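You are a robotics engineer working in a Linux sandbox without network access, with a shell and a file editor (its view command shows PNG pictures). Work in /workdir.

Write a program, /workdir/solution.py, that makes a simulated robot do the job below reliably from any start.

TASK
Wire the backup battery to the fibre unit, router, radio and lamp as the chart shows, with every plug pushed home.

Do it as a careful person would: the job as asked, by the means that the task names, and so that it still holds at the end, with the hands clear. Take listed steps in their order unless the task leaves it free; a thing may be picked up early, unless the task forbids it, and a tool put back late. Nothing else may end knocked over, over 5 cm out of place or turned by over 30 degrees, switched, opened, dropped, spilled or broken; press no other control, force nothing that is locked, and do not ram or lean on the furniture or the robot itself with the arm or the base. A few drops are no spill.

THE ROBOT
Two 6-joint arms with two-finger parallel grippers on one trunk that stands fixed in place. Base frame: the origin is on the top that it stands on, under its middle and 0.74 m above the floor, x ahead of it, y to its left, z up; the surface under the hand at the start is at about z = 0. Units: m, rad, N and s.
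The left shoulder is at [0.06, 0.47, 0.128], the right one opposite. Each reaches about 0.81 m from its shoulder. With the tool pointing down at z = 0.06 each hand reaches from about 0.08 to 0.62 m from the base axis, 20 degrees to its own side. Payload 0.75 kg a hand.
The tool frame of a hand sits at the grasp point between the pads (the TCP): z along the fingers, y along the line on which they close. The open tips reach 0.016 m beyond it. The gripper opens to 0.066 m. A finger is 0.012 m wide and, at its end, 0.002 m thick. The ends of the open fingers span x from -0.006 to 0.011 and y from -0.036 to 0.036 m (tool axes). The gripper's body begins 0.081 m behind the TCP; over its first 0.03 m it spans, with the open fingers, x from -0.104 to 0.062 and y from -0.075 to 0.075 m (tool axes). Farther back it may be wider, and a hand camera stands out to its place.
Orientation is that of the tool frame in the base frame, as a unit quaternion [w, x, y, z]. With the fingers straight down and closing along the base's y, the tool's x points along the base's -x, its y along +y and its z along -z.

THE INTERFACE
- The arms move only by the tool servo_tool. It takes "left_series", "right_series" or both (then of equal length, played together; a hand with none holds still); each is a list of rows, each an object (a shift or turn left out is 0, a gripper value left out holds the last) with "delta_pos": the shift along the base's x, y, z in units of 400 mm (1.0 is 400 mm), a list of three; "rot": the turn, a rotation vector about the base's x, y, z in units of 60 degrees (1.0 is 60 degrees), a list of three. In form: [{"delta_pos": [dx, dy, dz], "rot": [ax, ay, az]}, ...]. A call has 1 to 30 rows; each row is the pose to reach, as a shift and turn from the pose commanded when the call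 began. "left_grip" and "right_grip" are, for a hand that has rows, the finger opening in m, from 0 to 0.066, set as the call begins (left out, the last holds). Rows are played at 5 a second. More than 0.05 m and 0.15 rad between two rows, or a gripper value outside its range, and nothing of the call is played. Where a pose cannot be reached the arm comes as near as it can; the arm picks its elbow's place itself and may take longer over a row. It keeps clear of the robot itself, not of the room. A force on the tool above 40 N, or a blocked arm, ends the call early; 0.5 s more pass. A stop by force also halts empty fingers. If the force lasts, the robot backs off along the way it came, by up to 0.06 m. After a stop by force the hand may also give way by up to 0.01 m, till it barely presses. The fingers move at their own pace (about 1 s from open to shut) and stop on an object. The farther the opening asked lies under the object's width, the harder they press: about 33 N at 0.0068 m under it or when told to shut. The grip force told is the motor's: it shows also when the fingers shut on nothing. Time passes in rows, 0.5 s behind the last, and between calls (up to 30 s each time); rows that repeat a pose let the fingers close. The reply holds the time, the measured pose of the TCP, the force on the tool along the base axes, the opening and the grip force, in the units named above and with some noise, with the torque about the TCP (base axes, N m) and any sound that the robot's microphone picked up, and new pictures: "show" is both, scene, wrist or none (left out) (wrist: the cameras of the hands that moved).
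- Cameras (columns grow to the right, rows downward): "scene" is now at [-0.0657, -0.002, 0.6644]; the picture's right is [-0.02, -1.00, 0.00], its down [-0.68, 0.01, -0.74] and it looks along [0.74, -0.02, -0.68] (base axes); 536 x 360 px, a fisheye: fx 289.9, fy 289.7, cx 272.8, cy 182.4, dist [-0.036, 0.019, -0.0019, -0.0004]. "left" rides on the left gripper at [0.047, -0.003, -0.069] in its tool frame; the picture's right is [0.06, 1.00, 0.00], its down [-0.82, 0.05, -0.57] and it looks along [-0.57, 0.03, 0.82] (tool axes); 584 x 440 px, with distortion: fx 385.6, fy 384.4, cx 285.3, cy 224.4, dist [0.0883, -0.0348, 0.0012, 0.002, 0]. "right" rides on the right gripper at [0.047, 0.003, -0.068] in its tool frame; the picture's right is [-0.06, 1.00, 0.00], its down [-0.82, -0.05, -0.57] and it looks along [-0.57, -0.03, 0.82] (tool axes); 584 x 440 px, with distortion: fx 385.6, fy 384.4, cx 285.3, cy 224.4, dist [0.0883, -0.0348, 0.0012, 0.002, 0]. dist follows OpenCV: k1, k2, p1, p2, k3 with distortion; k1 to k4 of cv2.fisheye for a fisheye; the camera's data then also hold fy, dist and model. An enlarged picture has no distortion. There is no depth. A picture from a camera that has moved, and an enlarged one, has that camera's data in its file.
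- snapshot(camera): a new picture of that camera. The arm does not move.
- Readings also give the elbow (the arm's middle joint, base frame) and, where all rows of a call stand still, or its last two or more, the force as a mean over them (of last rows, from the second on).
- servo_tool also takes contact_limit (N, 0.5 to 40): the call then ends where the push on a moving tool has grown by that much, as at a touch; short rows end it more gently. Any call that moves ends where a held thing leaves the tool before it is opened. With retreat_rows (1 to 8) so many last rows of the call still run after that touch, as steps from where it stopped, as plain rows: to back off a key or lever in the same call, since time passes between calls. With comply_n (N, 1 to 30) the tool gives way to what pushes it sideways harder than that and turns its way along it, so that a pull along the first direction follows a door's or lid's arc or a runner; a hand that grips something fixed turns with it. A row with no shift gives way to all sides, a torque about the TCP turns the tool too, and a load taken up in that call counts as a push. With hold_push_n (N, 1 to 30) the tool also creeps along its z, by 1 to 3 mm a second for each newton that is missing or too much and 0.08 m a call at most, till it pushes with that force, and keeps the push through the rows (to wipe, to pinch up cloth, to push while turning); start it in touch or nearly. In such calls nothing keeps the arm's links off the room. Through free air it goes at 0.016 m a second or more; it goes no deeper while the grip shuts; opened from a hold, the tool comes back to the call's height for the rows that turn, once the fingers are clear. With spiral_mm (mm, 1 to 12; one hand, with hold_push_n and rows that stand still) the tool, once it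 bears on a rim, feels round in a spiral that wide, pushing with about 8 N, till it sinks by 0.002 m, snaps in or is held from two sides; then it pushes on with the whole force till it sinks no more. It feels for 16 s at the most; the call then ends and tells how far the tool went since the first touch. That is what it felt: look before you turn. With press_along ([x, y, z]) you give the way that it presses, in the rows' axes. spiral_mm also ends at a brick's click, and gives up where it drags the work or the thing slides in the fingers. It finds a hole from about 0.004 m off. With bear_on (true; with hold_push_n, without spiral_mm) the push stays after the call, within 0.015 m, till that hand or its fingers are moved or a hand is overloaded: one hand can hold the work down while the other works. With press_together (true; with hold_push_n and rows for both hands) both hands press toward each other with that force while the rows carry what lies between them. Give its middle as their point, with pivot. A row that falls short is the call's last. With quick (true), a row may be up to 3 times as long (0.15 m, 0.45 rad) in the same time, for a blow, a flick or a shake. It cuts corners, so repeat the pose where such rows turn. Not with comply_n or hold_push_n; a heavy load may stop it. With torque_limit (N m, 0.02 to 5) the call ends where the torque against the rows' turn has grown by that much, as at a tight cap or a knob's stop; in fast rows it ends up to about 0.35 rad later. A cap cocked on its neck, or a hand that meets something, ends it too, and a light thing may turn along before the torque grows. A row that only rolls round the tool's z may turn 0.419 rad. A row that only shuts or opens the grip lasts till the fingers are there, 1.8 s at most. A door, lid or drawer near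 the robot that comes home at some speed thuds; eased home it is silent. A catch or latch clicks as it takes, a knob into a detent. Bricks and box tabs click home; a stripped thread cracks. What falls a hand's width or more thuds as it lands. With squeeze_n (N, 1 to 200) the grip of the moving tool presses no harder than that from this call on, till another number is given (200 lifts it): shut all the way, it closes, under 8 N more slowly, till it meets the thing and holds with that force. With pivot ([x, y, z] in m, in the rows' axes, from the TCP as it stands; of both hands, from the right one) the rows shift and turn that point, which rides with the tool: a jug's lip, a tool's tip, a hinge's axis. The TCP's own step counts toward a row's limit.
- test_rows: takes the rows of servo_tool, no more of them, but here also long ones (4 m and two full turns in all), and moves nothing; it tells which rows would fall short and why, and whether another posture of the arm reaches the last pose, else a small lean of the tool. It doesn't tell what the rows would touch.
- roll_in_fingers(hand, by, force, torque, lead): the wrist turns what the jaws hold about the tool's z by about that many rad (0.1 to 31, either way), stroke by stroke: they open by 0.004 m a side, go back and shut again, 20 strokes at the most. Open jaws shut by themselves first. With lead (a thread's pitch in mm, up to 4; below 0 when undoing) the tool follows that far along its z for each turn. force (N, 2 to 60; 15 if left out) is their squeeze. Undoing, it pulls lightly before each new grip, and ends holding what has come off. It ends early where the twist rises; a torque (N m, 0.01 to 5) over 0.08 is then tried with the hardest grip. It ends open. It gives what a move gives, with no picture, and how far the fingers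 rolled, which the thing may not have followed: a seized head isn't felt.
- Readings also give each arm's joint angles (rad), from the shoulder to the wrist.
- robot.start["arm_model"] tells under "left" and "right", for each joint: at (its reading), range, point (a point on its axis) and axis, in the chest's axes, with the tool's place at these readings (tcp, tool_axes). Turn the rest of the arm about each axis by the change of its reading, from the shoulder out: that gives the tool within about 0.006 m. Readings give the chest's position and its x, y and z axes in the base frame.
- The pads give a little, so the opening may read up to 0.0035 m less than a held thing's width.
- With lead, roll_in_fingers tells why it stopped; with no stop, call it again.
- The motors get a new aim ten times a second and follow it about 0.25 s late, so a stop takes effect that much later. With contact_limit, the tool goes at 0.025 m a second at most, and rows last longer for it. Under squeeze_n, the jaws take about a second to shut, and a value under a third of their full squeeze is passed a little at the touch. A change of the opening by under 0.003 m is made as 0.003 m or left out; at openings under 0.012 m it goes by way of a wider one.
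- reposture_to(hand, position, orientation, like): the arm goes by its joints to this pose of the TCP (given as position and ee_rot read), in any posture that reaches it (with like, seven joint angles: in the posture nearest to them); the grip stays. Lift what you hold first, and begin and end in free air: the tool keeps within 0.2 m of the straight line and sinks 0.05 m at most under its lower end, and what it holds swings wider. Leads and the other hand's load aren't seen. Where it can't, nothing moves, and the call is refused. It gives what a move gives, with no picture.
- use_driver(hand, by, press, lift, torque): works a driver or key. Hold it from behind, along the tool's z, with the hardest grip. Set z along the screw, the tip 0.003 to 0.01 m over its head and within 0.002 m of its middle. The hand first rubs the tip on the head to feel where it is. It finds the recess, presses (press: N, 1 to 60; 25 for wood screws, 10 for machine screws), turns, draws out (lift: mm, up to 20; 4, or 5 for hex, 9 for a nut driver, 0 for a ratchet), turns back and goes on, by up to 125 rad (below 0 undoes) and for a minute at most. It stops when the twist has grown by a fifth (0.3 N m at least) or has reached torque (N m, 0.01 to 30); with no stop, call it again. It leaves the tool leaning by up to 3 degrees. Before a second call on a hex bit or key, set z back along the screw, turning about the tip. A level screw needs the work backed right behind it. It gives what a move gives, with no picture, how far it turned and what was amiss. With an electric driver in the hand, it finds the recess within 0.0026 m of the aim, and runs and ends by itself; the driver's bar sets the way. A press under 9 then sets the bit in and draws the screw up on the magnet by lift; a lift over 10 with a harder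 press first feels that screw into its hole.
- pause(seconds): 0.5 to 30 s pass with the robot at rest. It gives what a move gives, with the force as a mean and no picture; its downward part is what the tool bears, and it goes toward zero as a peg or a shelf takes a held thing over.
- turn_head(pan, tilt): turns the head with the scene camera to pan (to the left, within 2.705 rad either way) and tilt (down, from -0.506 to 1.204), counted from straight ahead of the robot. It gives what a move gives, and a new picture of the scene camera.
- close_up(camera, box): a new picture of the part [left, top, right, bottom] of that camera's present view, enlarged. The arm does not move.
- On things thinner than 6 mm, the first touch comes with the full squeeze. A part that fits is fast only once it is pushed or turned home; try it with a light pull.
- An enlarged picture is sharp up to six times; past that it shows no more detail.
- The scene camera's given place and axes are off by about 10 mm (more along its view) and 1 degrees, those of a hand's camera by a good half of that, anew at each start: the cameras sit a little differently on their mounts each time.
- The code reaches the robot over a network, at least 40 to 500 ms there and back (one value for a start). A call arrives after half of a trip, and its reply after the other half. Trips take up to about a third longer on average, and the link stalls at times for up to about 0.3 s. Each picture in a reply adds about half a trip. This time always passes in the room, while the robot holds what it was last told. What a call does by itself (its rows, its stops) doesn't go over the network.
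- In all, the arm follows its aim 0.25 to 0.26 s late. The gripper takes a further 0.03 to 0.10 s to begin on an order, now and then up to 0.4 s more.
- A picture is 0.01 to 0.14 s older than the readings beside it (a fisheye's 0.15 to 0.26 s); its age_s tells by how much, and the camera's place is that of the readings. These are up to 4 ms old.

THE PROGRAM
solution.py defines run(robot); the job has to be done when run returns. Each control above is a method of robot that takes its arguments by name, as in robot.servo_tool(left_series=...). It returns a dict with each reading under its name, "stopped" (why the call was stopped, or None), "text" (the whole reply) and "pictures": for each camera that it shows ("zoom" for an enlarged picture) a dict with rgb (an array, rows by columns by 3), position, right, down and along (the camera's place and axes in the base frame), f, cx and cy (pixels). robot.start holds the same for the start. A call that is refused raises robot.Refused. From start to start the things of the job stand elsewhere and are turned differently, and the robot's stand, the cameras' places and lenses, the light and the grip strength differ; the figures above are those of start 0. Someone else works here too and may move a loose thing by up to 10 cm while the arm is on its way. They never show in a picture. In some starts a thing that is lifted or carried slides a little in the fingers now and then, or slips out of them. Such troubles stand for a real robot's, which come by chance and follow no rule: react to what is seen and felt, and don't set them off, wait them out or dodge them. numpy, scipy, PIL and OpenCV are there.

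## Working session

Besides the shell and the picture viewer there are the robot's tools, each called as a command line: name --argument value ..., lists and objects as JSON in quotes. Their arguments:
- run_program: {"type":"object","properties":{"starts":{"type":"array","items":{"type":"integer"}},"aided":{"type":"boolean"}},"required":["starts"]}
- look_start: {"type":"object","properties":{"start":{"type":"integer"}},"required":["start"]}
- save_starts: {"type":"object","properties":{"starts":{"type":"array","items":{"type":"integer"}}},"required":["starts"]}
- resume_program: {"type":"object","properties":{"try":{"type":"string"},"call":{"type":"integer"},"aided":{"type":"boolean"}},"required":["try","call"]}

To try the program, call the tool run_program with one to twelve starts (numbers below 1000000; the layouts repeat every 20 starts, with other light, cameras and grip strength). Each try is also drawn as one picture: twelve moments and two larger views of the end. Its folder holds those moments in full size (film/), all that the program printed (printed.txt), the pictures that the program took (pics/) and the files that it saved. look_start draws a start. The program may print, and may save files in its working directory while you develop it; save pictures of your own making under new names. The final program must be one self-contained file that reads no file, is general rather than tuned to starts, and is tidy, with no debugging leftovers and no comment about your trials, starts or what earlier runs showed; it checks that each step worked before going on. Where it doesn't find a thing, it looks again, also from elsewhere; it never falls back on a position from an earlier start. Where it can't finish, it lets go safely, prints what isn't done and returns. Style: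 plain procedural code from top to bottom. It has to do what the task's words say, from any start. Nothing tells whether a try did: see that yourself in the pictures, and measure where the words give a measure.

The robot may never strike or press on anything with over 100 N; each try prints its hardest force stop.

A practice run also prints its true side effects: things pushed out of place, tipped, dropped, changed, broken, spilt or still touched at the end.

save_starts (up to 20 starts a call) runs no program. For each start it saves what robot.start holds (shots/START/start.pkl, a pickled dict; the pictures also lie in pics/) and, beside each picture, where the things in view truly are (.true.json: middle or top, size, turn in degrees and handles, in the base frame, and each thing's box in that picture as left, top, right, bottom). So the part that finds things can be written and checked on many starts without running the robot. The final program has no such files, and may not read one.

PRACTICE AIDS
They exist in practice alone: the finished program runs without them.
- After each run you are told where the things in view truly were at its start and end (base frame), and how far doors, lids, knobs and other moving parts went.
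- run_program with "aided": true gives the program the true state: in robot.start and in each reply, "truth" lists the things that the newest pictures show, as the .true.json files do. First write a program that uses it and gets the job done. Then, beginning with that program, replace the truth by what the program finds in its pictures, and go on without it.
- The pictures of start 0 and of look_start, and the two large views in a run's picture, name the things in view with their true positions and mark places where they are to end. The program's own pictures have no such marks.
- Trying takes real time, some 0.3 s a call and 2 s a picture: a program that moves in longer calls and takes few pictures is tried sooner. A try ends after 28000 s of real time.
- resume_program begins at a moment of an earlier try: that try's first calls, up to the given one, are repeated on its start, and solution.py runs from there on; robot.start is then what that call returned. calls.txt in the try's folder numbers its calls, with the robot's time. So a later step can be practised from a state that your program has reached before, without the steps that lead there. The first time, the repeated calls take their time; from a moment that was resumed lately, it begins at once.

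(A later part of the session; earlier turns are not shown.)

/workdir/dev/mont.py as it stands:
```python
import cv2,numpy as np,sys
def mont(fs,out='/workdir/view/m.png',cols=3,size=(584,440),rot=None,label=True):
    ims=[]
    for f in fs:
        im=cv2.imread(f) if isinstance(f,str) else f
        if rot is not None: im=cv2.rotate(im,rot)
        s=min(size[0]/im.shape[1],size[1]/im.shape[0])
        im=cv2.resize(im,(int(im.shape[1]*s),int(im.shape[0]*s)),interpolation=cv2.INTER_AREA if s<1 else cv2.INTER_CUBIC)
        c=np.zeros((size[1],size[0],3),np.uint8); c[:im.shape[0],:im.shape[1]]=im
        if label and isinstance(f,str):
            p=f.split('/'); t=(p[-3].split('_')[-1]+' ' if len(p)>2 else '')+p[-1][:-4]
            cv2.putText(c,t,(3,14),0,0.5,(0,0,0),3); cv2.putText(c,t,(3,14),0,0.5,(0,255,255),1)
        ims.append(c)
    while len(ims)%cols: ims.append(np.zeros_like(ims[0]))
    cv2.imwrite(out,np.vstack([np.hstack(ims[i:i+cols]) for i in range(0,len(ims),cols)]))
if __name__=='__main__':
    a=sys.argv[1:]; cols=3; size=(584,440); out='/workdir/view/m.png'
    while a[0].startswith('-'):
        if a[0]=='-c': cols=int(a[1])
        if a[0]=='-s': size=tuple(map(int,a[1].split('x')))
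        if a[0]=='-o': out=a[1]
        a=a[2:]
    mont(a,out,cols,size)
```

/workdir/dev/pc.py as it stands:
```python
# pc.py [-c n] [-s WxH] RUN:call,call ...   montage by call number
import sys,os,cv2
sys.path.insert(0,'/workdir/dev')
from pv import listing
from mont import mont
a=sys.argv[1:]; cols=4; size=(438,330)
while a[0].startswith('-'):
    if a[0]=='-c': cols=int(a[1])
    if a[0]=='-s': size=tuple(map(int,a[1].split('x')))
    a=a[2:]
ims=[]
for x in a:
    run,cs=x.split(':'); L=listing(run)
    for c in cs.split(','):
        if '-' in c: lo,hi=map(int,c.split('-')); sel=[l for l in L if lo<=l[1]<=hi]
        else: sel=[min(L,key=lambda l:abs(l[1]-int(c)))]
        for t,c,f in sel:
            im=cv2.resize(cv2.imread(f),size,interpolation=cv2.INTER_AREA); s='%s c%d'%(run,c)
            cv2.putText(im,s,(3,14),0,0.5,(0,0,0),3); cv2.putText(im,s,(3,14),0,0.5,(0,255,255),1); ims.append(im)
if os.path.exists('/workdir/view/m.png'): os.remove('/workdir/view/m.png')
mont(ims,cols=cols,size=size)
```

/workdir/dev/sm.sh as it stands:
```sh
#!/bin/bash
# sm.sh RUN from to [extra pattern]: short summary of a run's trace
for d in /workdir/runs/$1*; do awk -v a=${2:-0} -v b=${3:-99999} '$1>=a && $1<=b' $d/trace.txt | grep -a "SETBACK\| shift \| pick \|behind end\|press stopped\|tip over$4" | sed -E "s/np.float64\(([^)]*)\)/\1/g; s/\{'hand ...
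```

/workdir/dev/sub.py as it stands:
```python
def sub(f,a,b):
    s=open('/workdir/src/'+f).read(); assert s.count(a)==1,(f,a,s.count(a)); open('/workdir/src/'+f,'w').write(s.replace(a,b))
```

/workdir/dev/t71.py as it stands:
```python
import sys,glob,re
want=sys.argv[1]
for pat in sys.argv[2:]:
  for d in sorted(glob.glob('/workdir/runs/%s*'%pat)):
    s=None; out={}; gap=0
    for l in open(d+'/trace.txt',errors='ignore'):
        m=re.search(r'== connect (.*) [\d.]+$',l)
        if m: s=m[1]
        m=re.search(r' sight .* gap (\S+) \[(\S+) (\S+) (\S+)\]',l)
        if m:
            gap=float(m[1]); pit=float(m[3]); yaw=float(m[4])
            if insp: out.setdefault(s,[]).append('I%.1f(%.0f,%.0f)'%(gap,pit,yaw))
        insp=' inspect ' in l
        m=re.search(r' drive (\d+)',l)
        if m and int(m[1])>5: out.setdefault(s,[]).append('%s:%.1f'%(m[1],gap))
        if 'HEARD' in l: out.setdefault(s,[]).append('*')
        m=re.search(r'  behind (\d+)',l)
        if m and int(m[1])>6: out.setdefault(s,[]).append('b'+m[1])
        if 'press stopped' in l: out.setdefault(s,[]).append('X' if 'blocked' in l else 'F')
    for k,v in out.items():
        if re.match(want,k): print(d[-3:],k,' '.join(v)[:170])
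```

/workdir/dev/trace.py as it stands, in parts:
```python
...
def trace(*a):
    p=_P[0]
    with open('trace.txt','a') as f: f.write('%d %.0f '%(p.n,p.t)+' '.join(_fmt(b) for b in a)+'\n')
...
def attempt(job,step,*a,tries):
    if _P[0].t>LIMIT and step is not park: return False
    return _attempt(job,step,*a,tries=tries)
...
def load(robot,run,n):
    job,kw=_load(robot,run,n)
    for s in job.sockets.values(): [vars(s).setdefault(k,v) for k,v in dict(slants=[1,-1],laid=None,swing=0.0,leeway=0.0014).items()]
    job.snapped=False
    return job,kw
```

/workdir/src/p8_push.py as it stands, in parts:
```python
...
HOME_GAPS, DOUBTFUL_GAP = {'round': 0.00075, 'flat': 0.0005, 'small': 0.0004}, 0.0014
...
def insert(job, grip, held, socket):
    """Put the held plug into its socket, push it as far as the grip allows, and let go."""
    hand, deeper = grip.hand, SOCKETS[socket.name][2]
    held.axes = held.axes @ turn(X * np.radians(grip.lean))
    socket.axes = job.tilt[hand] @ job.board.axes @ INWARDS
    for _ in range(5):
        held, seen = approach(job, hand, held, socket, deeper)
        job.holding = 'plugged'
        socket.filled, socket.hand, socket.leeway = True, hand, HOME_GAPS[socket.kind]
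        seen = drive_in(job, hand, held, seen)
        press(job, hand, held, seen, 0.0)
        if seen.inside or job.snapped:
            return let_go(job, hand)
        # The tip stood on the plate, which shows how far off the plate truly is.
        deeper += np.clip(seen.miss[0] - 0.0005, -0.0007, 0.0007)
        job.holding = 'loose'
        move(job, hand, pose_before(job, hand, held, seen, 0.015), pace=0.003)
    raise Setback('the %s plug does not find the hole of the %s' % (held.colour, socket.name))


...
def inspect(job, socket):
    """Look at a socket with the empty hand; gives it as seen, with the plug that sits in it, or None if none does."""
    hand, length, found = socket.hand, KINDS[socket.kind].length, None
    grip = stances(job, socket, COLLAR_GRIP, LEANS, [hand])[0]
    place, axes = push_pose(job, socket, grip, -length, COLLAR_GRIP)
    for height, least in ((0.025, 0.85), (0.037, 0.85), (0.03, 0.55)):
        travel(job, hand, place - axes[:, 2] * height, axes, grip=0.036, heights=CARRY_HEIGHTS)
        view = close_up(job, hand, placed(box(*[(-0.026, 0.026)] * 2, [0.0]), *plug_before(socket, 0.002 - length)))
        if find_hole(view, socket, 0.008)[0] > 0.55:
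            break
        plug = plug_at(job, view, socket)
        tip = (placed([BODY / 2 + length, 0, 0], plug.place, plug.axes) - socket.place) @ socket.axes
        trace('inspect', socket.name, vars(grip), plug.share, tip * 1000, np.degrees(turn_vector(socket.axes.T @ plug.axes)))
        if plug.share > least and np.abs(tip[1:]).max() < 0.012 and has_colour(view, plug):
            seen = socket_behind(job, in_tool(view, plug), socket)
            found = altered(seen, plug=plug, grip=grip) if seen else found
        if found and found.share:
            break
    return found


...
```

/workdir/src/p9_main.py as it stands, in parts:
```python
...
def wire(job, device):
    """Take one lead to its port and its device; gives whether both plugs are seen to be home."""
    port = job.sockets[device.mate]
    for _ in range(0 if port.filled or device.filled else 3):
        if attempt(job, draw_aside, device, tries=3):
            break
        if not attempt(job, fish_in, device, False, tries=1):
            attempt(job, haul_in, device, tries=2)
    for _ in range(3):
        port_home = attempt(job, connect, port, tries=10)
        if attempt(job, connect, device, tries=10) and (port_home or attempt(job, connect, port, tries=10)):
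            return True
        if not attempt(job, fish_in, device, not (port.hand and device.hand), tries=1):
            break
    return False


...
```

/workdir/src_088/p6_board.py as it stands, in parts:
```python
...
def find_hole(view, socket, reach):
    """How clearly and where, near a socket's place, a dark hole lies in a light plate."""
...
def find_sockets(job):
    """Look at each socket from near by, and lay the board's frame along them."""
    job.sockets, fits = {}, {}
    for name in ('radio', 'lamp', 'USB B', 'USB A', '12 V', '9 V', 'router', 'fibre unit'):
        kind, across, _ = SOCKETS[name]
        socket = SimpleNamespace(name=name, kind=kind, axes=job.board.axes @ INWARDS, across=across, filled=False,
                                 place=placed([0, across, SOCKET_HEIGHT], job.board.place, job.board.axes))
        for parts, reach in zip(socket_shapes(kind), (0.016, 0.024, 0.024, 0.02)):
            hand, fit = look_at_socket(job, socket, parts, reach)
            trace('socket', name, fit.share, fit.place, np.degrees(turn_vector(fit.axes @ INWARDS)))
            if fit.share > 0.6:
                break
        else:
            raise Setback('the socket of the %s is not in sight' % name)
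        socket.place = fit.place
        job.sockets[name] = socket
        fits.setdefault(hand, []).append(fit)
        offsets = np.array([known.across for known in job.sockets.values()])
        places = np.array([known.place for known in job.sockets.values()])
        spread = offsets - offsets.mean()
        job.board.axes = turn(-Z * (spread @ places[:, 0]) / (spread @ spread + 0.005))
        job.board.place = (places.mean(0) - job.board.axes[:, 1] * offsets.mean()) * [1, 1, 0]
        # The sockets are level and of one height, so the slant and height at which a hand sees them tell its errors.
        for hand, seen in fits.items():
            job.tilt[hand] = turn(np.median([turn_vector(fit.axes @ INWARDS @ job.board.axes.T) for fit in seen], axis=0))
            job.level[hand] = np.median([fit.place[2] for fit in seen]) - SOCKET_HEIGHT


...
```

View /workdir/runs/089_start228/film.png

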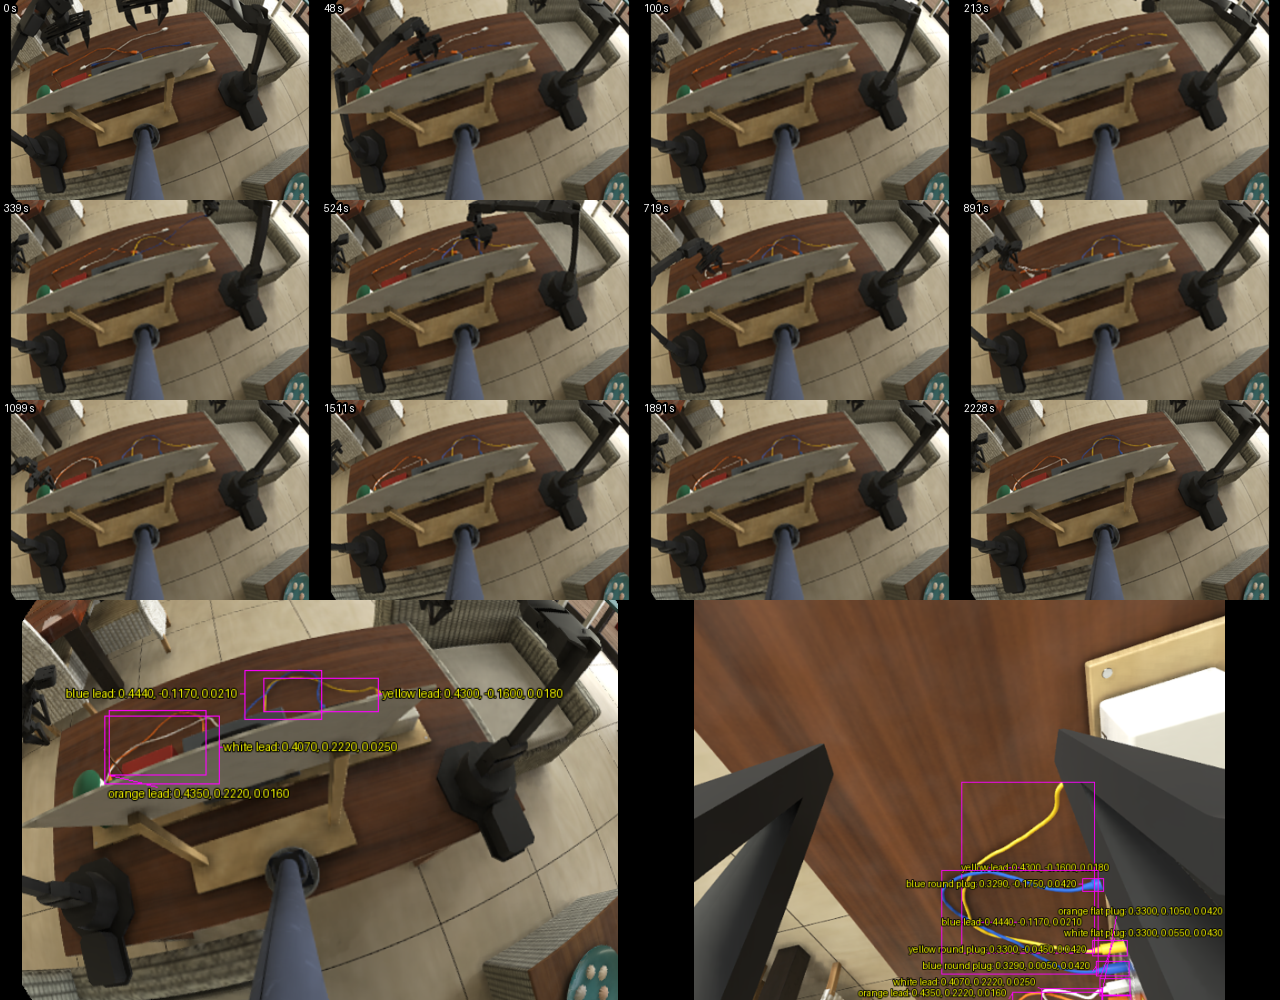

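```bash
cd /workdir && python3 dev/pc.py -c 4 089_start228:539,544,545,547,559,561,564,565,579,585,586,605,848,851,855,859; awk '$1>=543 && $1<=576' runs/089_start228/trace.txt | cut -c1-200; awk '$1>=549 && $1<=556' runs/089_start228/servo.txt | cut -d' ' -f1,3,16-21;  awk '$1>=570 && $1<=575' runs/089_start228/servo.txt | cut -d' ' -f1,3,16-21
```

```text
545 846 recognise orange round 1.322 0.8892 lead 1.322 [0.4577 0.2642 0.007] bearing 91.61 tilt [-2.237 0.6601] 0.006 0
545 846 pick orange round {'hand': 'left', 'facing': 0, 'pitch': 0, 'roll': 0} [0.4577 0.2642 0.007] 91.61 -0.009 [0 48] [0 38] 
547 849 recognise orange round 1.319 0.8989 lead 1.319 [0.4573 0.2651 0.007] bearing 91.51 tilt [-0.5849 0.4889] 0.006 0
550 855  down [0.7861 -2.06 -2.178] 0.017
553 862 HEARD servo_tool pop
553 862 SETBACK the left arm stopped: stopped in row 13 (left hand): the arm was blocked; the commanded pose is now the measured one
559 874 look left 0.2639 [[0.4605 0.3479 1.284]]
560 874 recognise orange round 1.37 0.9079 lead 0.3825 [0.4593 0.3411 0.009] bearing 80.51 tilt [-3.865 0.7509] 0.014 14
562 885 shift [0.4593 0.3411 0.009] 80.51 to [0.4125 0.5273 0.006] -170 {'hand': 'left', 'facing': 0, 'pitch': 0, 'roll': 0}
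565 890 recognise orange round 1.461 0.9258 lead 1.461 [0.4614 0.3432 0.007] bearing 80.78 tilt [-3.847 1.302] 0.006 0
565 890 pick orange round {'hand': 'left', 'facing': 0, 'pitch': 0, 'roll': 0} [0.4614 0.3432 0.007] 80.78 0.008 [0 0] [0 0] 
567 893 recognise orange round 1.384 0.9241 lead 1.384 [0.4606 0.344 0.008] bearing 80.84 tilt [-4.821 -0.9154] 0.006 0
570 899  down [1.287 -1.04 -0.2918] 0.017
573 906 SETBACK the left arm stopped: stopped in row 11 (left hand): the arm was blocked; the commanded pose is now the measured one
549.00000 0.00000 -6.90000 3.90000 1.70000 0.04000 0.21000 0.03000
550.00000 0.00000 2.70000 -0.60000 3.60000 0.11000 0.21000 -0.04000
551.00000 0.00000 2.30000 -0.30000 7.40000 0.09000 0.26000 0.01000
552.00000 0.00000 -0.70000 -0.30000 -6.40000 -0.06000 -0.19000 -0.01000
553.00000 1.00000 3.80000 -4.20000 2.30000 -0.03000 0.26000 -0.03000
554.00000 0.00000 0.50000 -3.30000 8.10000 0.23000 0.23000 -0.01000
555.00000 0.00000 -2.80000 0.70000 0.10000 -0.08000 -0.21000 0.05000
556.00000 0.00000 -0.10000 0.30000 -7.00000 -0.11000 -0.19000 0.01000
570.00000 0.00000 2.90000 0.60000 6.00000 0.09000 0.16000 -0.05000
571.00000 0.00000 2.00000 -1.20000 6.00000 0.10000 0.19000 0.02000
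572.00000 0.00000 0.40000 0.30000 -6.70000 -0.14000 -0.24000 0.06000
573.00000 1.00000 9.30000 -3.00000 -0.40000 -0.09000 0.23000 0.02000
574.00000 0.00000 2.10000 -2.00000 3.40000 0.05000 0.22000 -0.04000
575.00000 0.00000 -2.20000 0.40000 0.10000 -0.07000 -0.01000 0.02000
```

View /workdir/view/m.png

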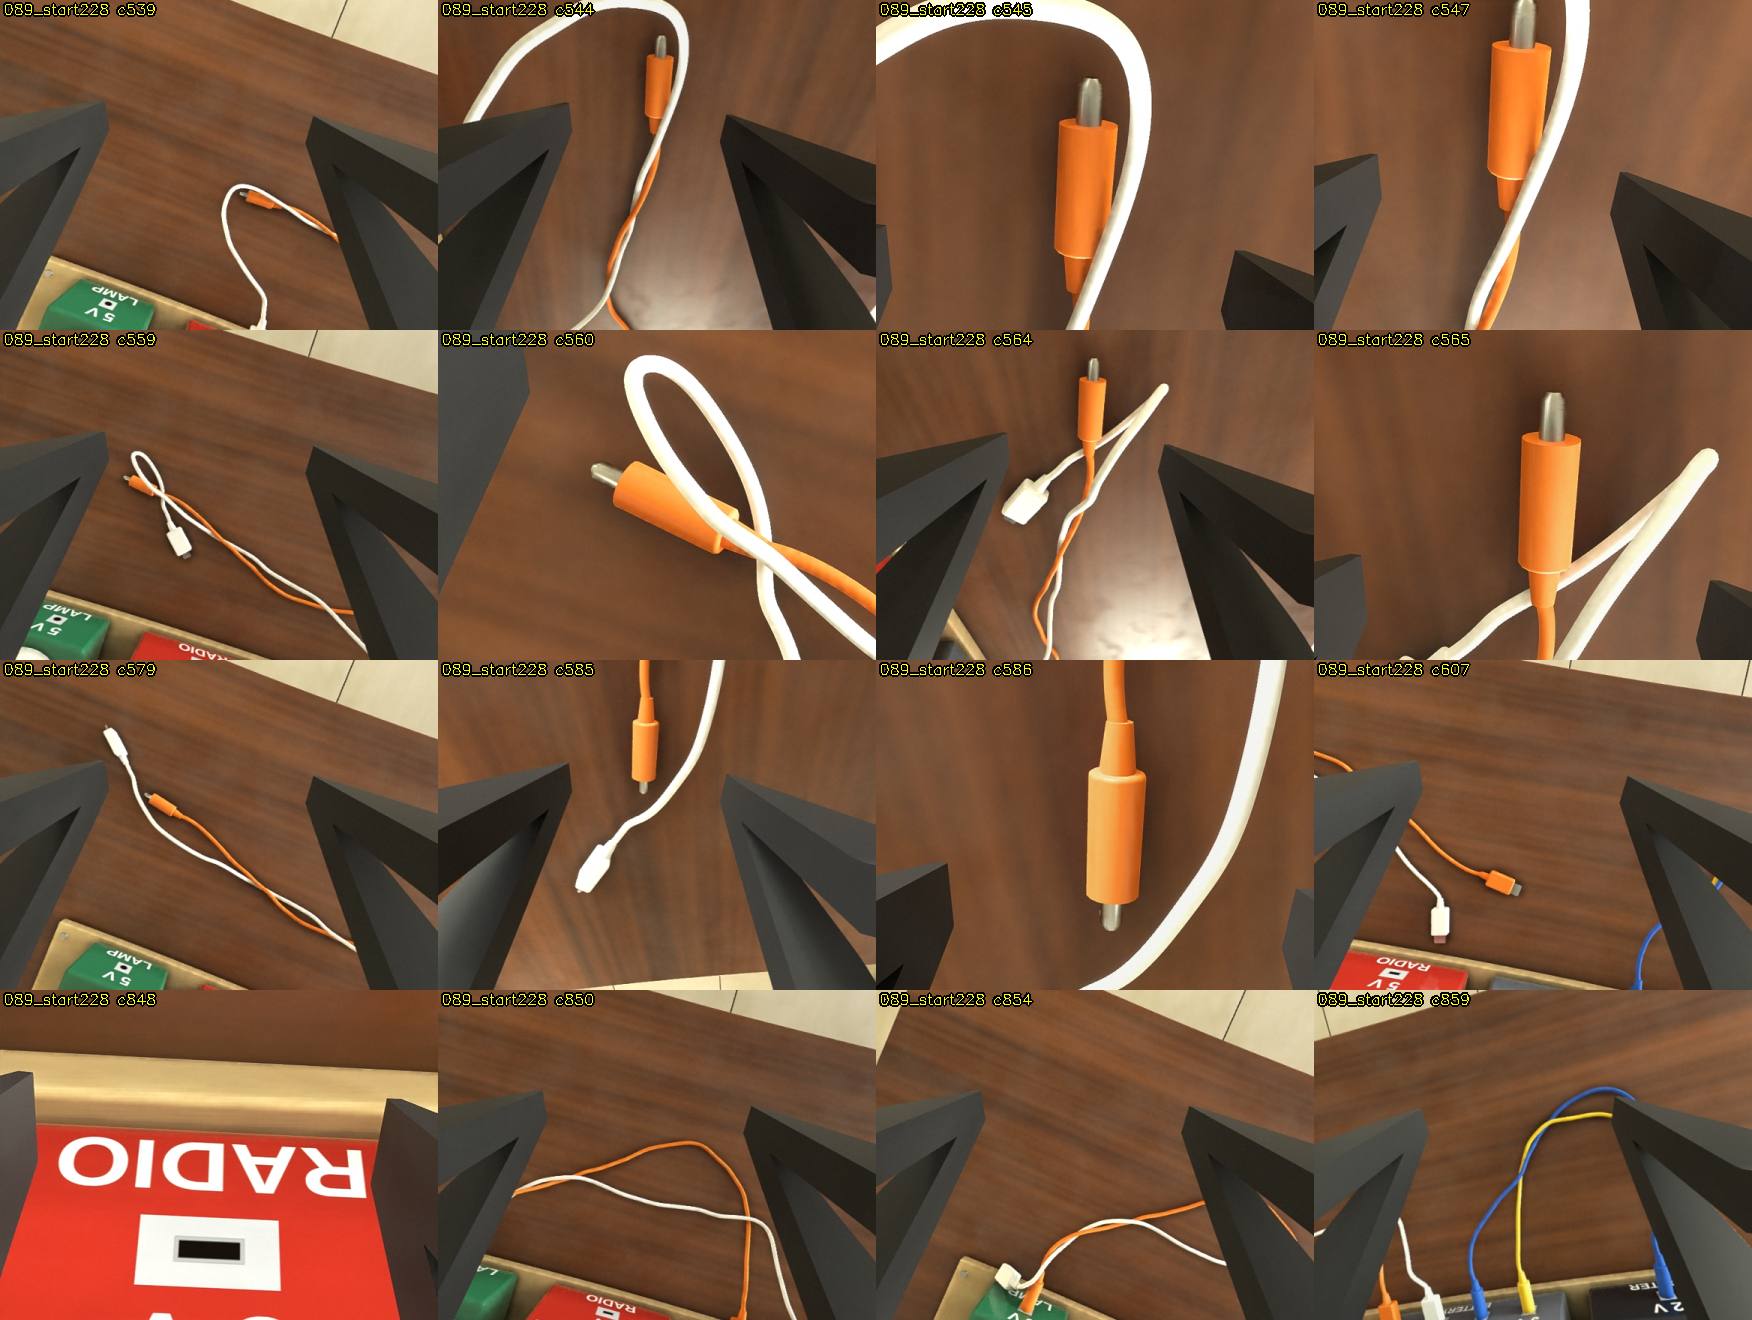

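```bash
cd /workdir && grep "HEARD.*pop" runs/0[6-8]*/trace.txt | cut -c1-100; python3 - <<'E'
import re,glob
for f in sorted(glob.glob('/workdir/runs/0[6-8]*/trace.txt')):
    L=open(f).read().split('\n')
    for i,l in enumerate(L):
        m=re.search(r"^(\d+) \d+ pick (\w+) (\w+) .* \[(\d+) (\d+)\] \[(\d+) (\d+)\] (SWEEP.*)?$",l)
        if m and int(m[6])+int(m[7])>=6:
            ev=[x.split(' ',2)[2][:60] for x in L[i+1:i+14] if x and int(x.split()[0])<int(m[1])+16 and ('SETBACK' in x or 'HEARD' in x)]
            print(f.split('/')[-2],m[1],m[2],m[3],'firm' if 'cost' in l else 'loose',m.groups()[3:],ev)
E
```

```text
runs/076_start16/trace.txt:1117 1888 HEARD servo_tool pop
runs/079_start16/trace.txt:598 938 HEARD servo_tool pop
runs/080_start16/trace.txt:576 886 HEARD servo_tool pop
runs/085_start32/trace.txt:318 545 HEARD servo_tool pop
runs/089_start228/trace.txt:553 862 HEARD servo_tool pop
runs/089_start228/trace.txt:594 948 HEARD servo_tool pop
061_start124 808 white small firm ('39', '0', '6', '0', 'SWEEP 0.002') []
064_start140 152 blue round firm ('0', '18', '0', '7', 'SWEEP 0.002') []
064_start140 556 orange flat firm ('3', '27', '2', '7', 'SWEEP 0.002') []
064_start141 84 blue round firm ('0', '45', '0', '7', 'SWEEP 0.008') []
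064_start144 225 yellow round loose ('0', '8', '0', '8', None) []
064_start144 573 orange flat firm ('24', '0', '6', '0', 'SWEEP 0.002') []
064_start145 800 yellow round loose ('65', '4', '24', '4', None) []
064_start146 715 orange flat firm ('52', '51', '15', '15', 'SWEEP 0.008') []
064_start147 558 orange flat firm ('7', '12', '2', '5', 'SWEEP 0.002') []
064_start148 225 yellow round firm ('0', '58', '0', '16', None) ['SETBACK the yellow plug cannot be taken this way']
064_start149 580 orange flat firm ('60', '0', '10', '0', 'SWEEP 0.014') []
067_start164 618 orange flat firm ('20', '1', '6', '1', 'SWEEP 0.002') []
067_start166 603 orange flat firm ('18', '47', '6', '14', 'SWEEP 0.002') []
067_start166 653 orange flat firm ('7', '0', '7', '0', 'SWEEP 0.002') []
067_start168 225 yellow round firm ('2', '61', '2', '18', None) ['SETBACK the yellow plug cannot be taken this way']
067_start169 558 orange flat firm ('39', '0', '6', '0', 'SWEEP 0.002') []
076_start12 245 yellow round loose ('5', '7', '5', '6', None) []
076_start12 579 orange flat firm ('1', '38', '1', '10', 'SWEEP 0.002') []
076_start14 628 orange flat firm ('21', '13', '7', '3', 'SWEEP 0.002') []
076_start16 228 yellow round firm ('52', '26', '15', '8', 'SWEEP 0.008') []
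076_start18 565 orange flat firm ('24', '39', '6', '10', 'SWEEP 0.002') []
076_start19 84 blue round loose ('41', '0', '36', '0', None) []
078_start16 569 CROSSEDorange round loose ('22', '0', '6', '0', None) []
080_start16 569 CROSSEDorange round loose ('8', '48', '3', '10', None) ['SETBACK the fingers missed the orange plug', 'HEARD servo_tool pop']
082_start16 907 CROSSEDorange round loose ('3', '27', '3', '7', None) []
085_start30 617 orange flat firm ('0', '25', '0', '7', 'SWEEP 0.002') []
085_start32 254 yellow round loose ('2', '13', '2', '7', 'SWEEP 0.014') []
085_start32 664 orange flat firm ('25', '0', '9', '0', 'SWEEP 0.002') []
085_start33 562 orange flat firm ('20', '14', '3', '4', 'SWEEP 0.002') []
085_start34 548 orange flat firm ('23', '20', '7', '7', 'SWEEP 0.002') []
085_start35 594 orange flat firm ('1', '32', '1', '9', 'SWEEP 0.002') []
085_start36 224 yellow round firm ('53', '24', '16', '8', 'SWEEP 0.008') []
087_start182 228 blue round loose ('0', '48', '0', '32', None) []
087_start182 305 blue round firm ('0', '38', '0', '35', None) ['SETBACK the blue plug cannot be taken this way']
087_start182 314 blue round loose ('0', '36', '0', '31', None) []
087_start184 580 orange flat firm ('22', '0', '8', '0', 'SWEEP 0.002') []
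087_start185 640 orange flat loose ('7', '0', '7', '0', 'SWEEP 0.015') []
087_start186 617 orange flat firm ('48', '50', '15', '14', 'SWEEP 0.008') ['HEARD servo_tool thud', 'SETBACK the left arm stopped: stopped in row 6 (left hand): ']
088_start202 204 blue round loose ('50', '0', '32', '0', None) []
088_start202 227 blue round firm ('44', '64', '35', '7', None) ['SETBACK the blue plug cannot be taken this way']
088_start202 237 blue round loose ('38', '30', '32', '0', 'SWEEP 0.021') []
088_start202 1113 orange round loose ('0', '7', '0', '7', 'SWEEP 0.015') []
088_start208 405 white flat firm ('0', '64', '0', '15', None) ['SETBACK the white plug cannot be taken this way']
088_start52 228 blue round firm ('59', '0', '28', '0', None) ['SETBACK the blue plug cannot be taken this way']
088_start52 237 blue round loose ('61', '0', '19', '0', None) []
088_start52 580 orange flat firm ('17', '49', '8', '14', 'SWEEP 0.008') []
088_start54 221 blue round firm ('62', '36', '28', '4', None) ['SETBACK the blue plug cannot be taken this way']
088_start54 576 orange flat firm ('48', '50', '14', '15', 'SWEEP 0.008') []
088_start55 549 orange flat firm ('33', '2', '9', '1', 'SWEEP 0.002') []
088_start57 551 orange flat firm ('47', '0', '7', '0', 'SWEEP 0.008') []
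088_start58 540 orange flat firm ('11', '23', '4', '7', 'SWEEP 0.002') []
089_start220 566 orange flat firm ('18', '46', '6', '14', 'SWEEP 0.002') []
089_start222 208 blue round loose ('0', '53', '0', '35', None) []
089_start223 625 orange flat firm ('21', '49', '8', '13', 'SWEEP 0.008') []
089_start226 266 blue round firm ('53', '0', '35', '0', None) ['SETBACK the blue plug cannot be taken this way']
089_start226 275 blue round loose ('59', '0', '27', '0', None) []
089_start226 620 orange flat firm ('49', '51', '14', '15', 'SWEEP 0.008') []
089_start228 545 orange round loose ('0', '48', '0', '38', None) ['HEARD servo_tool pop', 'SETBACK the left arm stopped: stopped in row 13 (left hand):']
```

```bash
cd /workdir && python3 - <<'E'
exec(open('/workdir/dev/sub.py').read())
sub('p8_push.py', """        if find_hole(view, socket, 0.008)[0] > 0.55:
            break
""", """        socket.empty = find_hole(view, socket, 0.008)[0] > 0.55
        if socket.empty:
            break
""")
sub('p8_push.py', "socket.filled, socket.hand, socket.leeway = True, hand, HOME_GAPS[socket.kind]", "socket.filled, socket.empty, socket.hand, socket.leeway = True, False, hand, HOME_GAPS[socket.kind]")
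sub('p9_main.py', """        if not attempt(job, fish_in, device, not (port.hand and device.hand), tries=1):
""", """        if not attempt(job, fish_in, device, port.empty or device.empty, tries=2):
""")
sub('p6_board.py', "across=across, filled=False,\n", "across=across, filled=False, empty=True,\n")
E
sed -i 's/swing=0.0,leeway=0.0014)/swing=0.0,leeway=0.0014,empty=not s.filled)/' dev/trace.py; cat dev/res.sh; bash dev/res.sh 089_start228 846 'print(wire(job,S["radio"])); print(wire(job,S["lamp"])); [park(job,h) for h in HANDS]'; tail -8 solution.py
```

```text
#!/bin/bash
# res.sh RUN CALL 'python statements'
cd /workdir; printf 'def run(robot):\n    job, kw = load(robot, "%s", %s)\n    S = job.sockets\n    %s\n    for hand in HANDS:\n        attempt(job, park, hand, tries=1)\n' "$1" "$2" "$3" > dev/res.py; bash dev/b.sh trace.py $4 res.py
    job.snapped=False
    return job,kw
def run(robot):
    job, kw = load(robot, "089_start228", 846)
    S = job.sockets
    print(wire(job,S["radio"])); print(wire(job,S["lamp"])); [park(job,h) for h in HANDS]
    for hand in HANDS:
        attempt(job, park, hand, tries=1)
```

resume_program --try "089_start228" --call 846

```text
start 228: the program ran to its end; ended at 1715 s after 193 calls; force stops 7, the hardest at 40 N; side effects: none; picture: runs/090_start228/film.png
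truly, at the start (base frame, m): yellow lead middle [0.359, -0.054, 0.003]; yellow round plug middle [0.369, 0.192, 0.006], turned -2.0 degrees; yellow round plug middle [0.35, -0.3, 0.006], turned 178.0 degrees; blue lead middle [0.409, -0.092, 0.003]; blue round plug middle [0.426, 0.153, 0.006], turned -4.0 degrees; blue round plug middle [0.392, -0.337, 0.006], turned 176.0 degrees; white lead middle [0.488, -0.021, 0.003]; white flat plug middle [0.534, -0.261, 0.005], turned -168.0 degrees; white small flat plug middle [0.435, 0.216, 0.005], turned 8.0 degrees; orange lead middle [0.497, 0.161, 0.003]; orange flat plug middle [0.422, -0.06, 0.005], turned 155.0 degrees; orange round plug middle [0.489, 0.401, 0.006], turned 9.0 degrees
truly, at the end (base frame, m): yellow lead middle [0.43, -0.16, 0.018]; yellow round plug middle [0.33, -0.045, 0.042], turned 90.0 degrees; blue lead middle [0.444, -0.117, 0.021]; blue round plug middle [0.329, 0.005, 0.042], turned 90.0 degrees; blue round plug middle [0.329, -0.175, 0.042], turned 89.0 degrees; white lead middle [0.425, 0.146, 0.016]; white flat plug middle [0.33, 0.055, 0.042], turned 91.0 degrees; white small flat plug middle [0.331, 0.23, 0.043], turned 90.0 degrees; orange lead middle [0.435, 0.216, 0.019]; orange flat plug middle [0.33, 0.104, 0.042], turned 88.0 degrees; orange round plug middle [0.329, 0.375, 0.042], turned 89.0 degrees
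Setback: no loose white plug is in sight
True
True
```

```bash
cd /workdir; bash dev/sm.sh 090_start228 0 9999 "\|move lead\|HEARD" | cut -c1-160; python3 dev/t71.py '.*' 089 | cut -c1-150 | awk 'length>0' | head -110
```

```text
904 SETBACK no loose white plug is in sight
930 move lead [0.428 0.260 0.006] -97.75 [0.412 0.037 0.006] l f0 p0 r0 {'hand': 'left', 'facing': 0, 'pitch': 0, 'roll': 0}
952 shift [0.430 0.261 0.013] 78.06 to [0.397 0.212 0.005] -130 l f0 p-10 r0
955 pick white small l f0 p-10 r0 [0.431 0.261 0.016] 79.11 -0.009 [9 0] [6 0] 
978 pick white small l f180 p26 r0 [0.389 0.199 0.014] -135.2 -0.005 [0 0] [0 0] 
1012 HEARD servo_tool snap
1015 press stopped 14 : the force on the tool passed its limit a
220 9 V 8:5.1 11:4.2 * 14:0.3 F 17:0.3 I0.3(1,-1) I0.4(-1,-0) I0.3(-1,-0)
220 fibre unit 8:4.7 * 11:0.3 14:0.1 I0.1(-0,-1) I0.2(-1,-1) I0.1(-1,-1)
220 12 V 8:5.0 * 11:0.6 14:0.2 I0.3(1,-2) I0.2(-1,-1) I0.2(-1,-1)
220 router 8:4.7 * 11:0.4 14:0.4 I0.2(0,-1) I0.2(0,-1) I0.2(0,-1)
220 USB A 8:5.5 11:4.2 14:2.0 * X 17:0.5 I0.7(1,1) b9 b12 b14 b17 X I0.3(2,3) I0.7(-2,-3) b9 b12 b14 b17 X I-0.0(1,1) I-0.0(2,1)
220 radio 8:3.8 * 11:-0.6 14:-0.6 I-0.2(1,0) I-0.0(-3,2) I-0.0(-3,2)
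220 USB B 8:3.9 11:0.8 14:-0.5 F 17:-0.5 I-0.1(0,1) I0.0(-3,-1) I-0.1(-3,-1)
220 lamp * 8:0.3 11:0.3 I0.2(0,0) I0.2(0,0) I0.2(0,0)
221 9 V 8:4.2 * 11:0.4 14:0.2 I0.1(0,-1) I0.5(-1,0)
221 fibre unit * 8:0.2 11:0.1 I0.2(0,-0) I0.1(-1,-1)
221 router 8:4.3 * 11:0.1 14:0.1 I0.2(1,-0) I0.2(-1,-1) I0.2(-1,-0)
221 12 V 8:5.3 11:1.4 14:0.1 X 17:0.1 I0.3(0,-1) I0.2(-0,-1)
221 USB A 8:4.4 11:3.2 14:3.1 * 17:-0.4 X 20:-0.3 I0.0(1,1) I0.3(-2,-1)
221 radio 8:4.6 11:-0.6 14:-0.9 I-0.4(0,0) I-0.1(-4,1)
221 USB B 8:4.7 11:4.5 14:0.0 17:1.3 I-0.1(1,0) I-0.1(-1,1)
221 lamp 8:4.7 * 11:0.4 14:0.2 I-0.1(-0,-0) I-0.1(-0,-0)
222 9 V 8:4.2 * 11:0.3 14:0.1 I0.0(0,-0) I0.7(-2,1)
222 fibre unit * 8:0.7 11:0.0 I0.5(1,-1) I0.6(-0,-2)
222 12 V 8:5.1 11:4.6 * 14:0.7 17:0.3 I0.1(-4,-0) I0.6(-3,-0)
222 router 8:5.5 11:2.1 * 14:0.2 17:0.1 I0.6(1,-0) I0.7(1,-0)
222 USB A 8:5.1 11:1.7 * 14:-0.5 F 17:-0.3 I-0.8(-1,1) I-0.7(-4,-0)
222 radio 8:3.5 * 11:-0.6 14:-0.7 I-0.6(1,-0) I-0.4(-4,1)
222 USB B 8:4.6 11:3.7 14:3.6 X 17:3.6 I3.6(2,2) b9 b12 b14 * b17 X I0.5(0,2) b9 b12 b14 b17 X I0.4(1,2) I0.6(-2,-2)
222 lamp 8:4.4 * 11:0.9 14:0.9 I0.1(2,0) b9 b12 b14 b17 b20 F I0.0(2,0) I-0.1(2,0)
223 9 V 8:5.3 11:4.5 * 14:0.4 X 17:0.3 I-0.1(-1,-0) I0.2(-2,-1) I0.3(-2,-1)
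223 fibre unit * 8:0.2 11:0.1 I0.0(-0,-0) I-0.0(-1,-1) I0.1(-1,-1)
223 12 V 8:4.9 * 11:0.6 14:0.3 I-0.1(-2,-0) I-0.0(-2,-0) I-0.0(-2,-0)
223 router 8:5.2 * 11:0.4 14:0.3 I0.1(0,-1) I0.2(0,-1) I0.2(0,-1)
223 USB A 8:5.7 11:4.3 14:3.4 X 17:3.4 I3.5(1,1) b9 b12 b14 b17 X I3.3(1,2) b9 b12 b14 b17 X I1.6(1,3) b9 b12 b14 b17 X I1.2(0,2) b9 b12 b14 b17 * X I
223 radio * 8:-0.5 11:-0.4 I-0.5(1,1) I-0.4(-3,3) I-0.3(-3,3)
223 USB B 8:4.8 11:4.7 14:3.7 * 17:-0.4 F 20:-0.3 I-0.3(1,0) I-0.2(-2,-1) I-0.2(-2,-1)
223 lamp * 8:0.3 11:0.1 I-0.1(0,-0) I-0.1(0,-0) I-0.1(0,-0)
224 9 V 8:4.0 * 11:0.4 14:0.3 I0.2(0,-0) I0.3(-1,-0)
224 fibre unit * 8:0.2 11:0.3 I0.1(-1,-0) I0.1(-1,-0)
224 12 V 8:5.2 11:4.6 14:3.8 * X 17:0.1 I0.2(1,-1) I0.2(-1,-1)
224 router 8:5.5 11:4.9 * 14:0.5 17:0.4 I0.6(-1,-1) I0.5(-1,-1)
224 USB A 8:4.3 * 11:-0.3 14:-0.4 I-0.6(-1,-1) I-0.5(-4,-3)
224 radio 8:4.0 11:2.7 * 14:-0.7 17:-0.7 I-0.0(1,1) I0.1(-3,3)
224 USB B 8:4.5 11:0.9 14:-0.7 17:-0.7 I-0.5(-1,-0) I-0.3(-4,-2)
224 lamp 8:2.3 * 11:0.5 14:0.4 I0.3(0,1) I0.4(0,1)
225 9 V 8:4.4 * 11:0.5 14:0.4 I0.0(-1,-1) I0.4(1,3)
225 fibre unit 8:2.2 * 11:0.0 14:-0.1 I-0.1(-2,-0) I0.3(-3,4)
225 12 V 8:5.5 11:4.2 * 14:0.2 17:-0.1 I0.1(-0,-1) I0.1(-1,-1)
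225 router * 8:0.2 11:0.3 I0.2(1,-1) I0.2(0,-1)
225 USB A 8:5.5 11:4.7 14:4.5 X 17:4.5 I4.5(2,-3) b9 b12 * b14 b17 X I0.1(-1,-2) I0.1(-2,-2)
225 radio 8:0.8 * 11:-0.3 14:-0.4 I-0.2(-0,1) I0.1(-4,3)
225 USB B 8:4.5 11:0.9 14:-0.5 F 17:-0.4 I-0.0(1,1) I0.1(-2,-0)
225 lamp 8:5.2 11:4.8 14:4.5 * 17:0.5 I0.3(3,1) I0.4(3,2)
226 9 V 8:1.8 * 11:0.2 14:0.3 I0.3(0,-1) I0.2(-2,-1)
226 fibre unit * 8:0.1 11:0.1 I0.1(-0,-0) I0.1(-1,-1)
226 12 V 8:4.7 * 11:0.2 14:0.1 I0.0(-0,1) I0.1(-1,1)
226 router 8:5.1 11:2.1 * 14:0.3 F 17:0.4 I0.3(0,-1) I0.3(0,-1)
226 USB A 8:3.1 11:3.0 14:2.8 * 17:-0.4 X 20:-0.4 I-0.1(1,1) I0.2(-2,-2)
226 radio 8:2.8 * 11:-0.7 F 14:-0.5 I-0.0(1,0) I-0.1(-3,2)
226 USB B 8:3.7 * 11:-0.4 14:-0.4 I-0.1(1,1) I0.0(-2,-1)
226 lamp 8:3.0 * 11:0.3 F 14:0.3 I0.2(0,0) I0.3(0,0)
227 9 V 8:5.0 * 11:0.3 14:0.3 I0.1(2,-1) I0.0(-1,-1)
227 fibre unit * 8:1.0 11:0.1 I0.1(1,-0) I0.1(-1,-1)
227 12 V 8:4.8 11:3.2 * 14:0.1 X 17:0.2 I0.0(1,-1) I-0.1(-1,-0)
227 router 8:5.3 * 11:0.3 F 14:0.2 I0.3(1,-0) I0.2(1,-0)
227 USB A 8:5.6 11:1.9 * 14:-0.4 F 17:-0.3 I-0.1(1,-0) I0.2(-2,-1)
227 radio 8:2.9 * 11:-0.7 F 14:-0.6 I-0.5(0,0) I-0.5(-3,1)
227 USB B 8:2.6 * 11:-0.5 14:-0.4 I-0.3(1,-0) I-0.2(-2,-1)
227 lamp * 8:0.4 11:0.2 I0.2(0,-0) I0.1(0,-0)
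228 9 V 8:5.4 11:4.0 * 14:0.5 17:0.1 I0.3(1,-1) I0.5(-1,-0) I0.6(-1,-0) I0.5(-1,-0) I0.6(-1,-0)
228 fibre unit * 8:0.2 11:0.1 I0.2(0,-0) I0.2(-1,-1) I0.2(-1,-1) I0.2(-0,-1) I0.2(-1,-1)
228 12 V 8:1.5 11:0.2 14:0.1 I0.1(0,-1) I0.1(-1,-1) I0.1(-1,-1) I0.1(-1,-1) I0.1(-1,-1)
228 router 8:4.5 * 11:0.4 14:-0.2 I0.3(1,-1) I0.3(1,-1) I0.3(0,-1) I0.3(0,-1) I0.3(1,-1)
228 USB A 8:4.6 11:0.9 14:-0.5 F 17:-0.4 I-0.1(2,0) 8:5.5 11:3.8 * 14:-0.5 F 17:-0.5 I-0.1(1,0) I-0.0(1,0) I-0.0(1,0) I-0.0(1,0)
228 radio 8:2.6 11:2.7 14:2.9 17:3.0 I3.2(0,0) b9 * b12 b14 b17 F I0.4(-0,2) * *
228 USB B 8:5.8 11:4.2 14:3.4 * 17:-0.3 F 20:-0.3 I-0.1(1,1) I0.1(-3,1) I0.0(-3,1) I0.0(-3,0) I0.1(-3,0)
228 lamp 8:4.9 * 11:0.5 F 14:0.3 I1.1(-1,0) b9 b12 F I0.1(0,0) I0.2(-1,-0) I0.0(-1,-0) I0.1(-1,-0) I0.2(-1,-0)
229 9 V * 8:0.2 11:1.0 I0.1(1,-1) I0.4(-1,0) I0.6(-1,0)
229 fibre unit 8:4.4 * 11:0.8 F 14:0.3 I0.2(-1,-1) I0.2(-1,-1) I0.1(-1,-1)
229 12 V 8:1.8 * 11:0.1 14:0.1 I0.1(1,-2) I0.5(-1,2) I0.5(-1,1)
229 router 8:5.0 * 11:1.6 14:0.8 17:0.8 I0.6(3,-1) b9 b12 b14 b17 b20 F I0.5(2,-1) I0.7(2,3) b9 b12 b14 b17 b20 F I0.5(2,-2) I0.5(2,-2)
229 USB A 8:5.5 11:3.6 * 14:-0.0 F 17:-0.7 I-0.2(1,1) I-0.0(-3,-1) I0.0(-3,-1)
229 radio 8:3.2 * 11:-0.7 14:-0.7 I-0.4(0,1) I-0.2(-3,2) I-0.2(-4,2)
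229 USB B 8:4.2 11:3.7 14:2.7 * 17:-0.9 F 20:-0.9 I0.1(1,1) I-0.2(-2,1) I-0.4(-2,1)
229 lamp 8:4.2 * 11:0.6 F 14:0.7 I-0.0(-0,0) I0.1(0,0) I0.1(0,0)
236 9 V 8:5.4 11:4.2 * 14:0.3 17:0.3 I0.2(1,-1) I0.2(-1,-1)
236 fibre unit * 8:0.8 11:-0.0 I0.4(-1,-1) I0.4(-1,-1)
236 12 V 8:4.4 * 11:-0.0 14:-0.0 I0.3(1,-1) I0.3(-1,-0)
236 router 8:5.7 11:5.0 14:4.6 17:4.2 I2.1(-3,-1) * b9 b12 b14 b17 b20 F I0.5(2,-2) I0.5(2,-2)
236 USB A 8:4.6 11:1.9 * 14:-0.3 X 17:-0.2 I-0.2(0,0) I-0.0(-2,-2)
236 radio 8:3.6 * 11:-0.5 14:-0.5 I-0.1(1,1) I-0.0(-2,2)
236 USB B 8:4.7 11:1.2 14:-0.5 17:-0.5 I-0.4(-0,-0) I-0.3(-3,-2)
236 lamp 8:5.3 11:4.1 * 14:0.2 17:0.1 I0.3(1,0) I0.2(1,0)
242 9 V 8:5.1 11:4.4 * 14:0.3 17:0.1 I0.1(0,-0) I0.1(-1,0)
242 fibre unit 8:4.8 11:1.6 14:0.2 I0.6(2,-1) I0.7(-0,-0)
242 12 V 8:5.3 11:4.6 * 14:0.2 17:0.0 I-0.6(-3,-0) I-0.1(-2,0)
242 router 8:4.6 * 11:0.3 14:0.1 I0.3(1,-0) I0.2(0,-0)
242 USB A 8:2.6 * 11:-0.3 14:-0.3 I-0.7(-1,1) I-0.6(-4,-1)
242 radio 8:0.9 * 11:-0.2 14:-0.2 I-0.2(1,0) I0.0(-4,3)
242 USB B 8:4.5 11:4.0 14:3.2 X 17:3.2 I3.8(2,2) b9 b12 * b14 b17 X I0.1(-1,2) I0.3(-2,1)
242 lamp 8:4.8 * 11:0.4 14:0.3 I0.0(0,1) I-0.1(0,0)
```

```bash
cd /workdir && cp -r src src_090 && python3 dev/clean.py && grep -n "trace\|open(\|pickle" solution.py; wc -l solution.py; awk 'length>130' solution.py | wc -l; python3 -c "import solution"; grep -n "#" solution.py | cut -c1-170
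```

```text
unused top run
1809 lines; longest 137 ; over 130: 4
1808 solution.py
4
27:# ---------------------------------------------------------------- the arms
40:# A joint rests short of its aim by its sag, and by its friction on the side it came from (rad).
232:# ---------------------------------------------------------------- the hand cameras
308:# ---------------------------------------------------------------- fitting shapes to edges
309:# A shape is a list of convex parts (corners, mix). The mix weighs red, green and blue so that the
310:# part is brighter than what lies around it; ANY_MIX stands for an edge of any colour.
413:# ---------------------------------------------------------------- the shapes of fingers, plugs and sockets
420:# Widths and heights of the body, the metal tip, the socket's plate and its hole; then the tip's length.
491:# ---------------------------------------------------------------- keeping clear of the things on the board
493:# Boxes in the board's frame (its origin lies under the middle of the battery's face): x from, y from, x to, y to, top.
494:OBSTACLES = np.array([[-0.13, -0.106, 0.0, 0.106, 0.108],      # battery
495:                      [-0.074, -0.062, -0.056, 0.062, 0.149],  # its handle
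496:                      [-0.06, 0.13, 0.0, 0.27, 0.106],         # radio
497:                      [-0.047, 0.236, -0.043, 0.252, 0.15],    # its aerial
500:                      [-0.09, 0.305, -0.005, 0.387, 0.153],    # lamp
501:                      [-0.09, -0.39, 0.0, 0.39, 0.070],        # router, fibre unit and the lamp's foot
502:                      [-0.095, -0.275, -0.075, -0.15, 0.162],  # the router's aerials
503:                      *([-0.3, -0.202, -0.09 - 0.36 * top, 0.21, top]  # the chart, which leans back
554:# ---------------------------------------------------------------- finding the leads on the table
557:# The free part of the table, in the board's frame.
559:# The ways a plug may lie: level, on its edge, rolled or pitched.
561:# Where to look for a plug, counted from where it should be: outwards in long steps, later in between and farther ahead.
597:        # Near the front edge, the floor begins where all that follows is pale.
675:        # A flat plug on its edge looks much like a round one, so that is always tried.
698:    # Its size tells only roughly how far off it is, but it cannot lie under the table's top.
736:                # Its tip does not tell which end this is, but the other end is elsewhere.
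742:# ---------------------------------------------------------------- the board and its sockets
744:# Each socket's kind, its distance to the left of the battery's middle, and how much nearer its plate's glare makes it look.
850:        # The sockets are level and of one height, so the slant and height at which a hand sees them tell its errors.
869:# ---------------------------------------------------------------- picking plugs up and laying them down
870:# A grip is a hand with a facing (180 when the plug points away from the camera, else 0), a pitch and a roll.
880:# Above this opening, the fingers hold a flat plug rolled, by two opposite edges.
965:            # The weight of its lead tilts a plug in the fingers, which takes some degrees off the pitch.
1000:            # Taken with the pitch that it is laid down with, the plug comes down level.
1009:        # The fingers roll a flat plug with them, and too far rolled it ends on its edge.
1148:        # A lead that is plugged in stays, and the plug is drawn out from under it by its own cord.
1184:    # A lead that lies on top may be wound round the plug's own, so it is tried to either side.
1203:    # Where another lead is near, the finger comes down close to the plug and wedges the two apart.
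1216:        # The open fingers sweep a lead that crosses the plug back off its body.
1247:        # It is rolled past level in the air for its lead to follow, and then let go at a slant.
1265:            # The twist in the lead may let it fall to one side only, so next time the other side comes first.
1287:        # A plug that is turned high over the table twists its lead, so it comes down first.
1290:    # The plug comes in tip first, so that its lead trails straight behind it and does not swing it round.
1303:# ---------------------------------------------------------------- pushing a plug into its socket
1305:# How far a socket may be from where it is thought to be: seen whole, and seen half hidden by the plug.
1308:# A plug looks home within the gap for its kind. Within the doubtful gap it may be, if it snaps in or goes no farther.
1310:# What a gap that cannot be seen is taken for.
1312:# The sideways force (N) that each push adds for every metre that the fingers are off the socket's axis, and its limit.
1347:    # Once the tip is in the hole, the upper rim of the body tells how far it has yet to go.
1460:        # The tip stood on the plate, which shows how far off the plate truly is.
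1488:        # The readings' error changes with the arm's posture, so the socket's distance is taken from the plug.
1498:        # No plug goes deeper than home, so glare has washed out the edge of the plate.
1529:    # The hand is tilted against its readings, so the way down to the collar is not quite the one that they give.
1545:        # So far cocked, it has to be laid down and put in afresh.
1550:    # Under load the hand drifts towards its shoulder, which would wedge the plug askew.
1560:# ---------------------------------------------------------------- reading the chart
1562:# The chart's colours, as parts of its paper's white. Each row has a port, a lead's stripe and a device's label.
1611:# ---------------------------------------------------------------- the job
1655:    # A place that has not served twice is given up for one farther out.
1658:        # It lies on the other hand's side, and changes hands in the middle.
1664:    # The lead swings the plug round as it is let go, so laying it again allows for the swing that it has shown.
1718:        # A loose lead slides back unless all of it has come up over the edge.
1750:    # A plug that did not go in from where it lay is first laid elsewhere.
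1800:        # Handling one lead can loosen another, so the last round is one in which nothing had to be touched.
```

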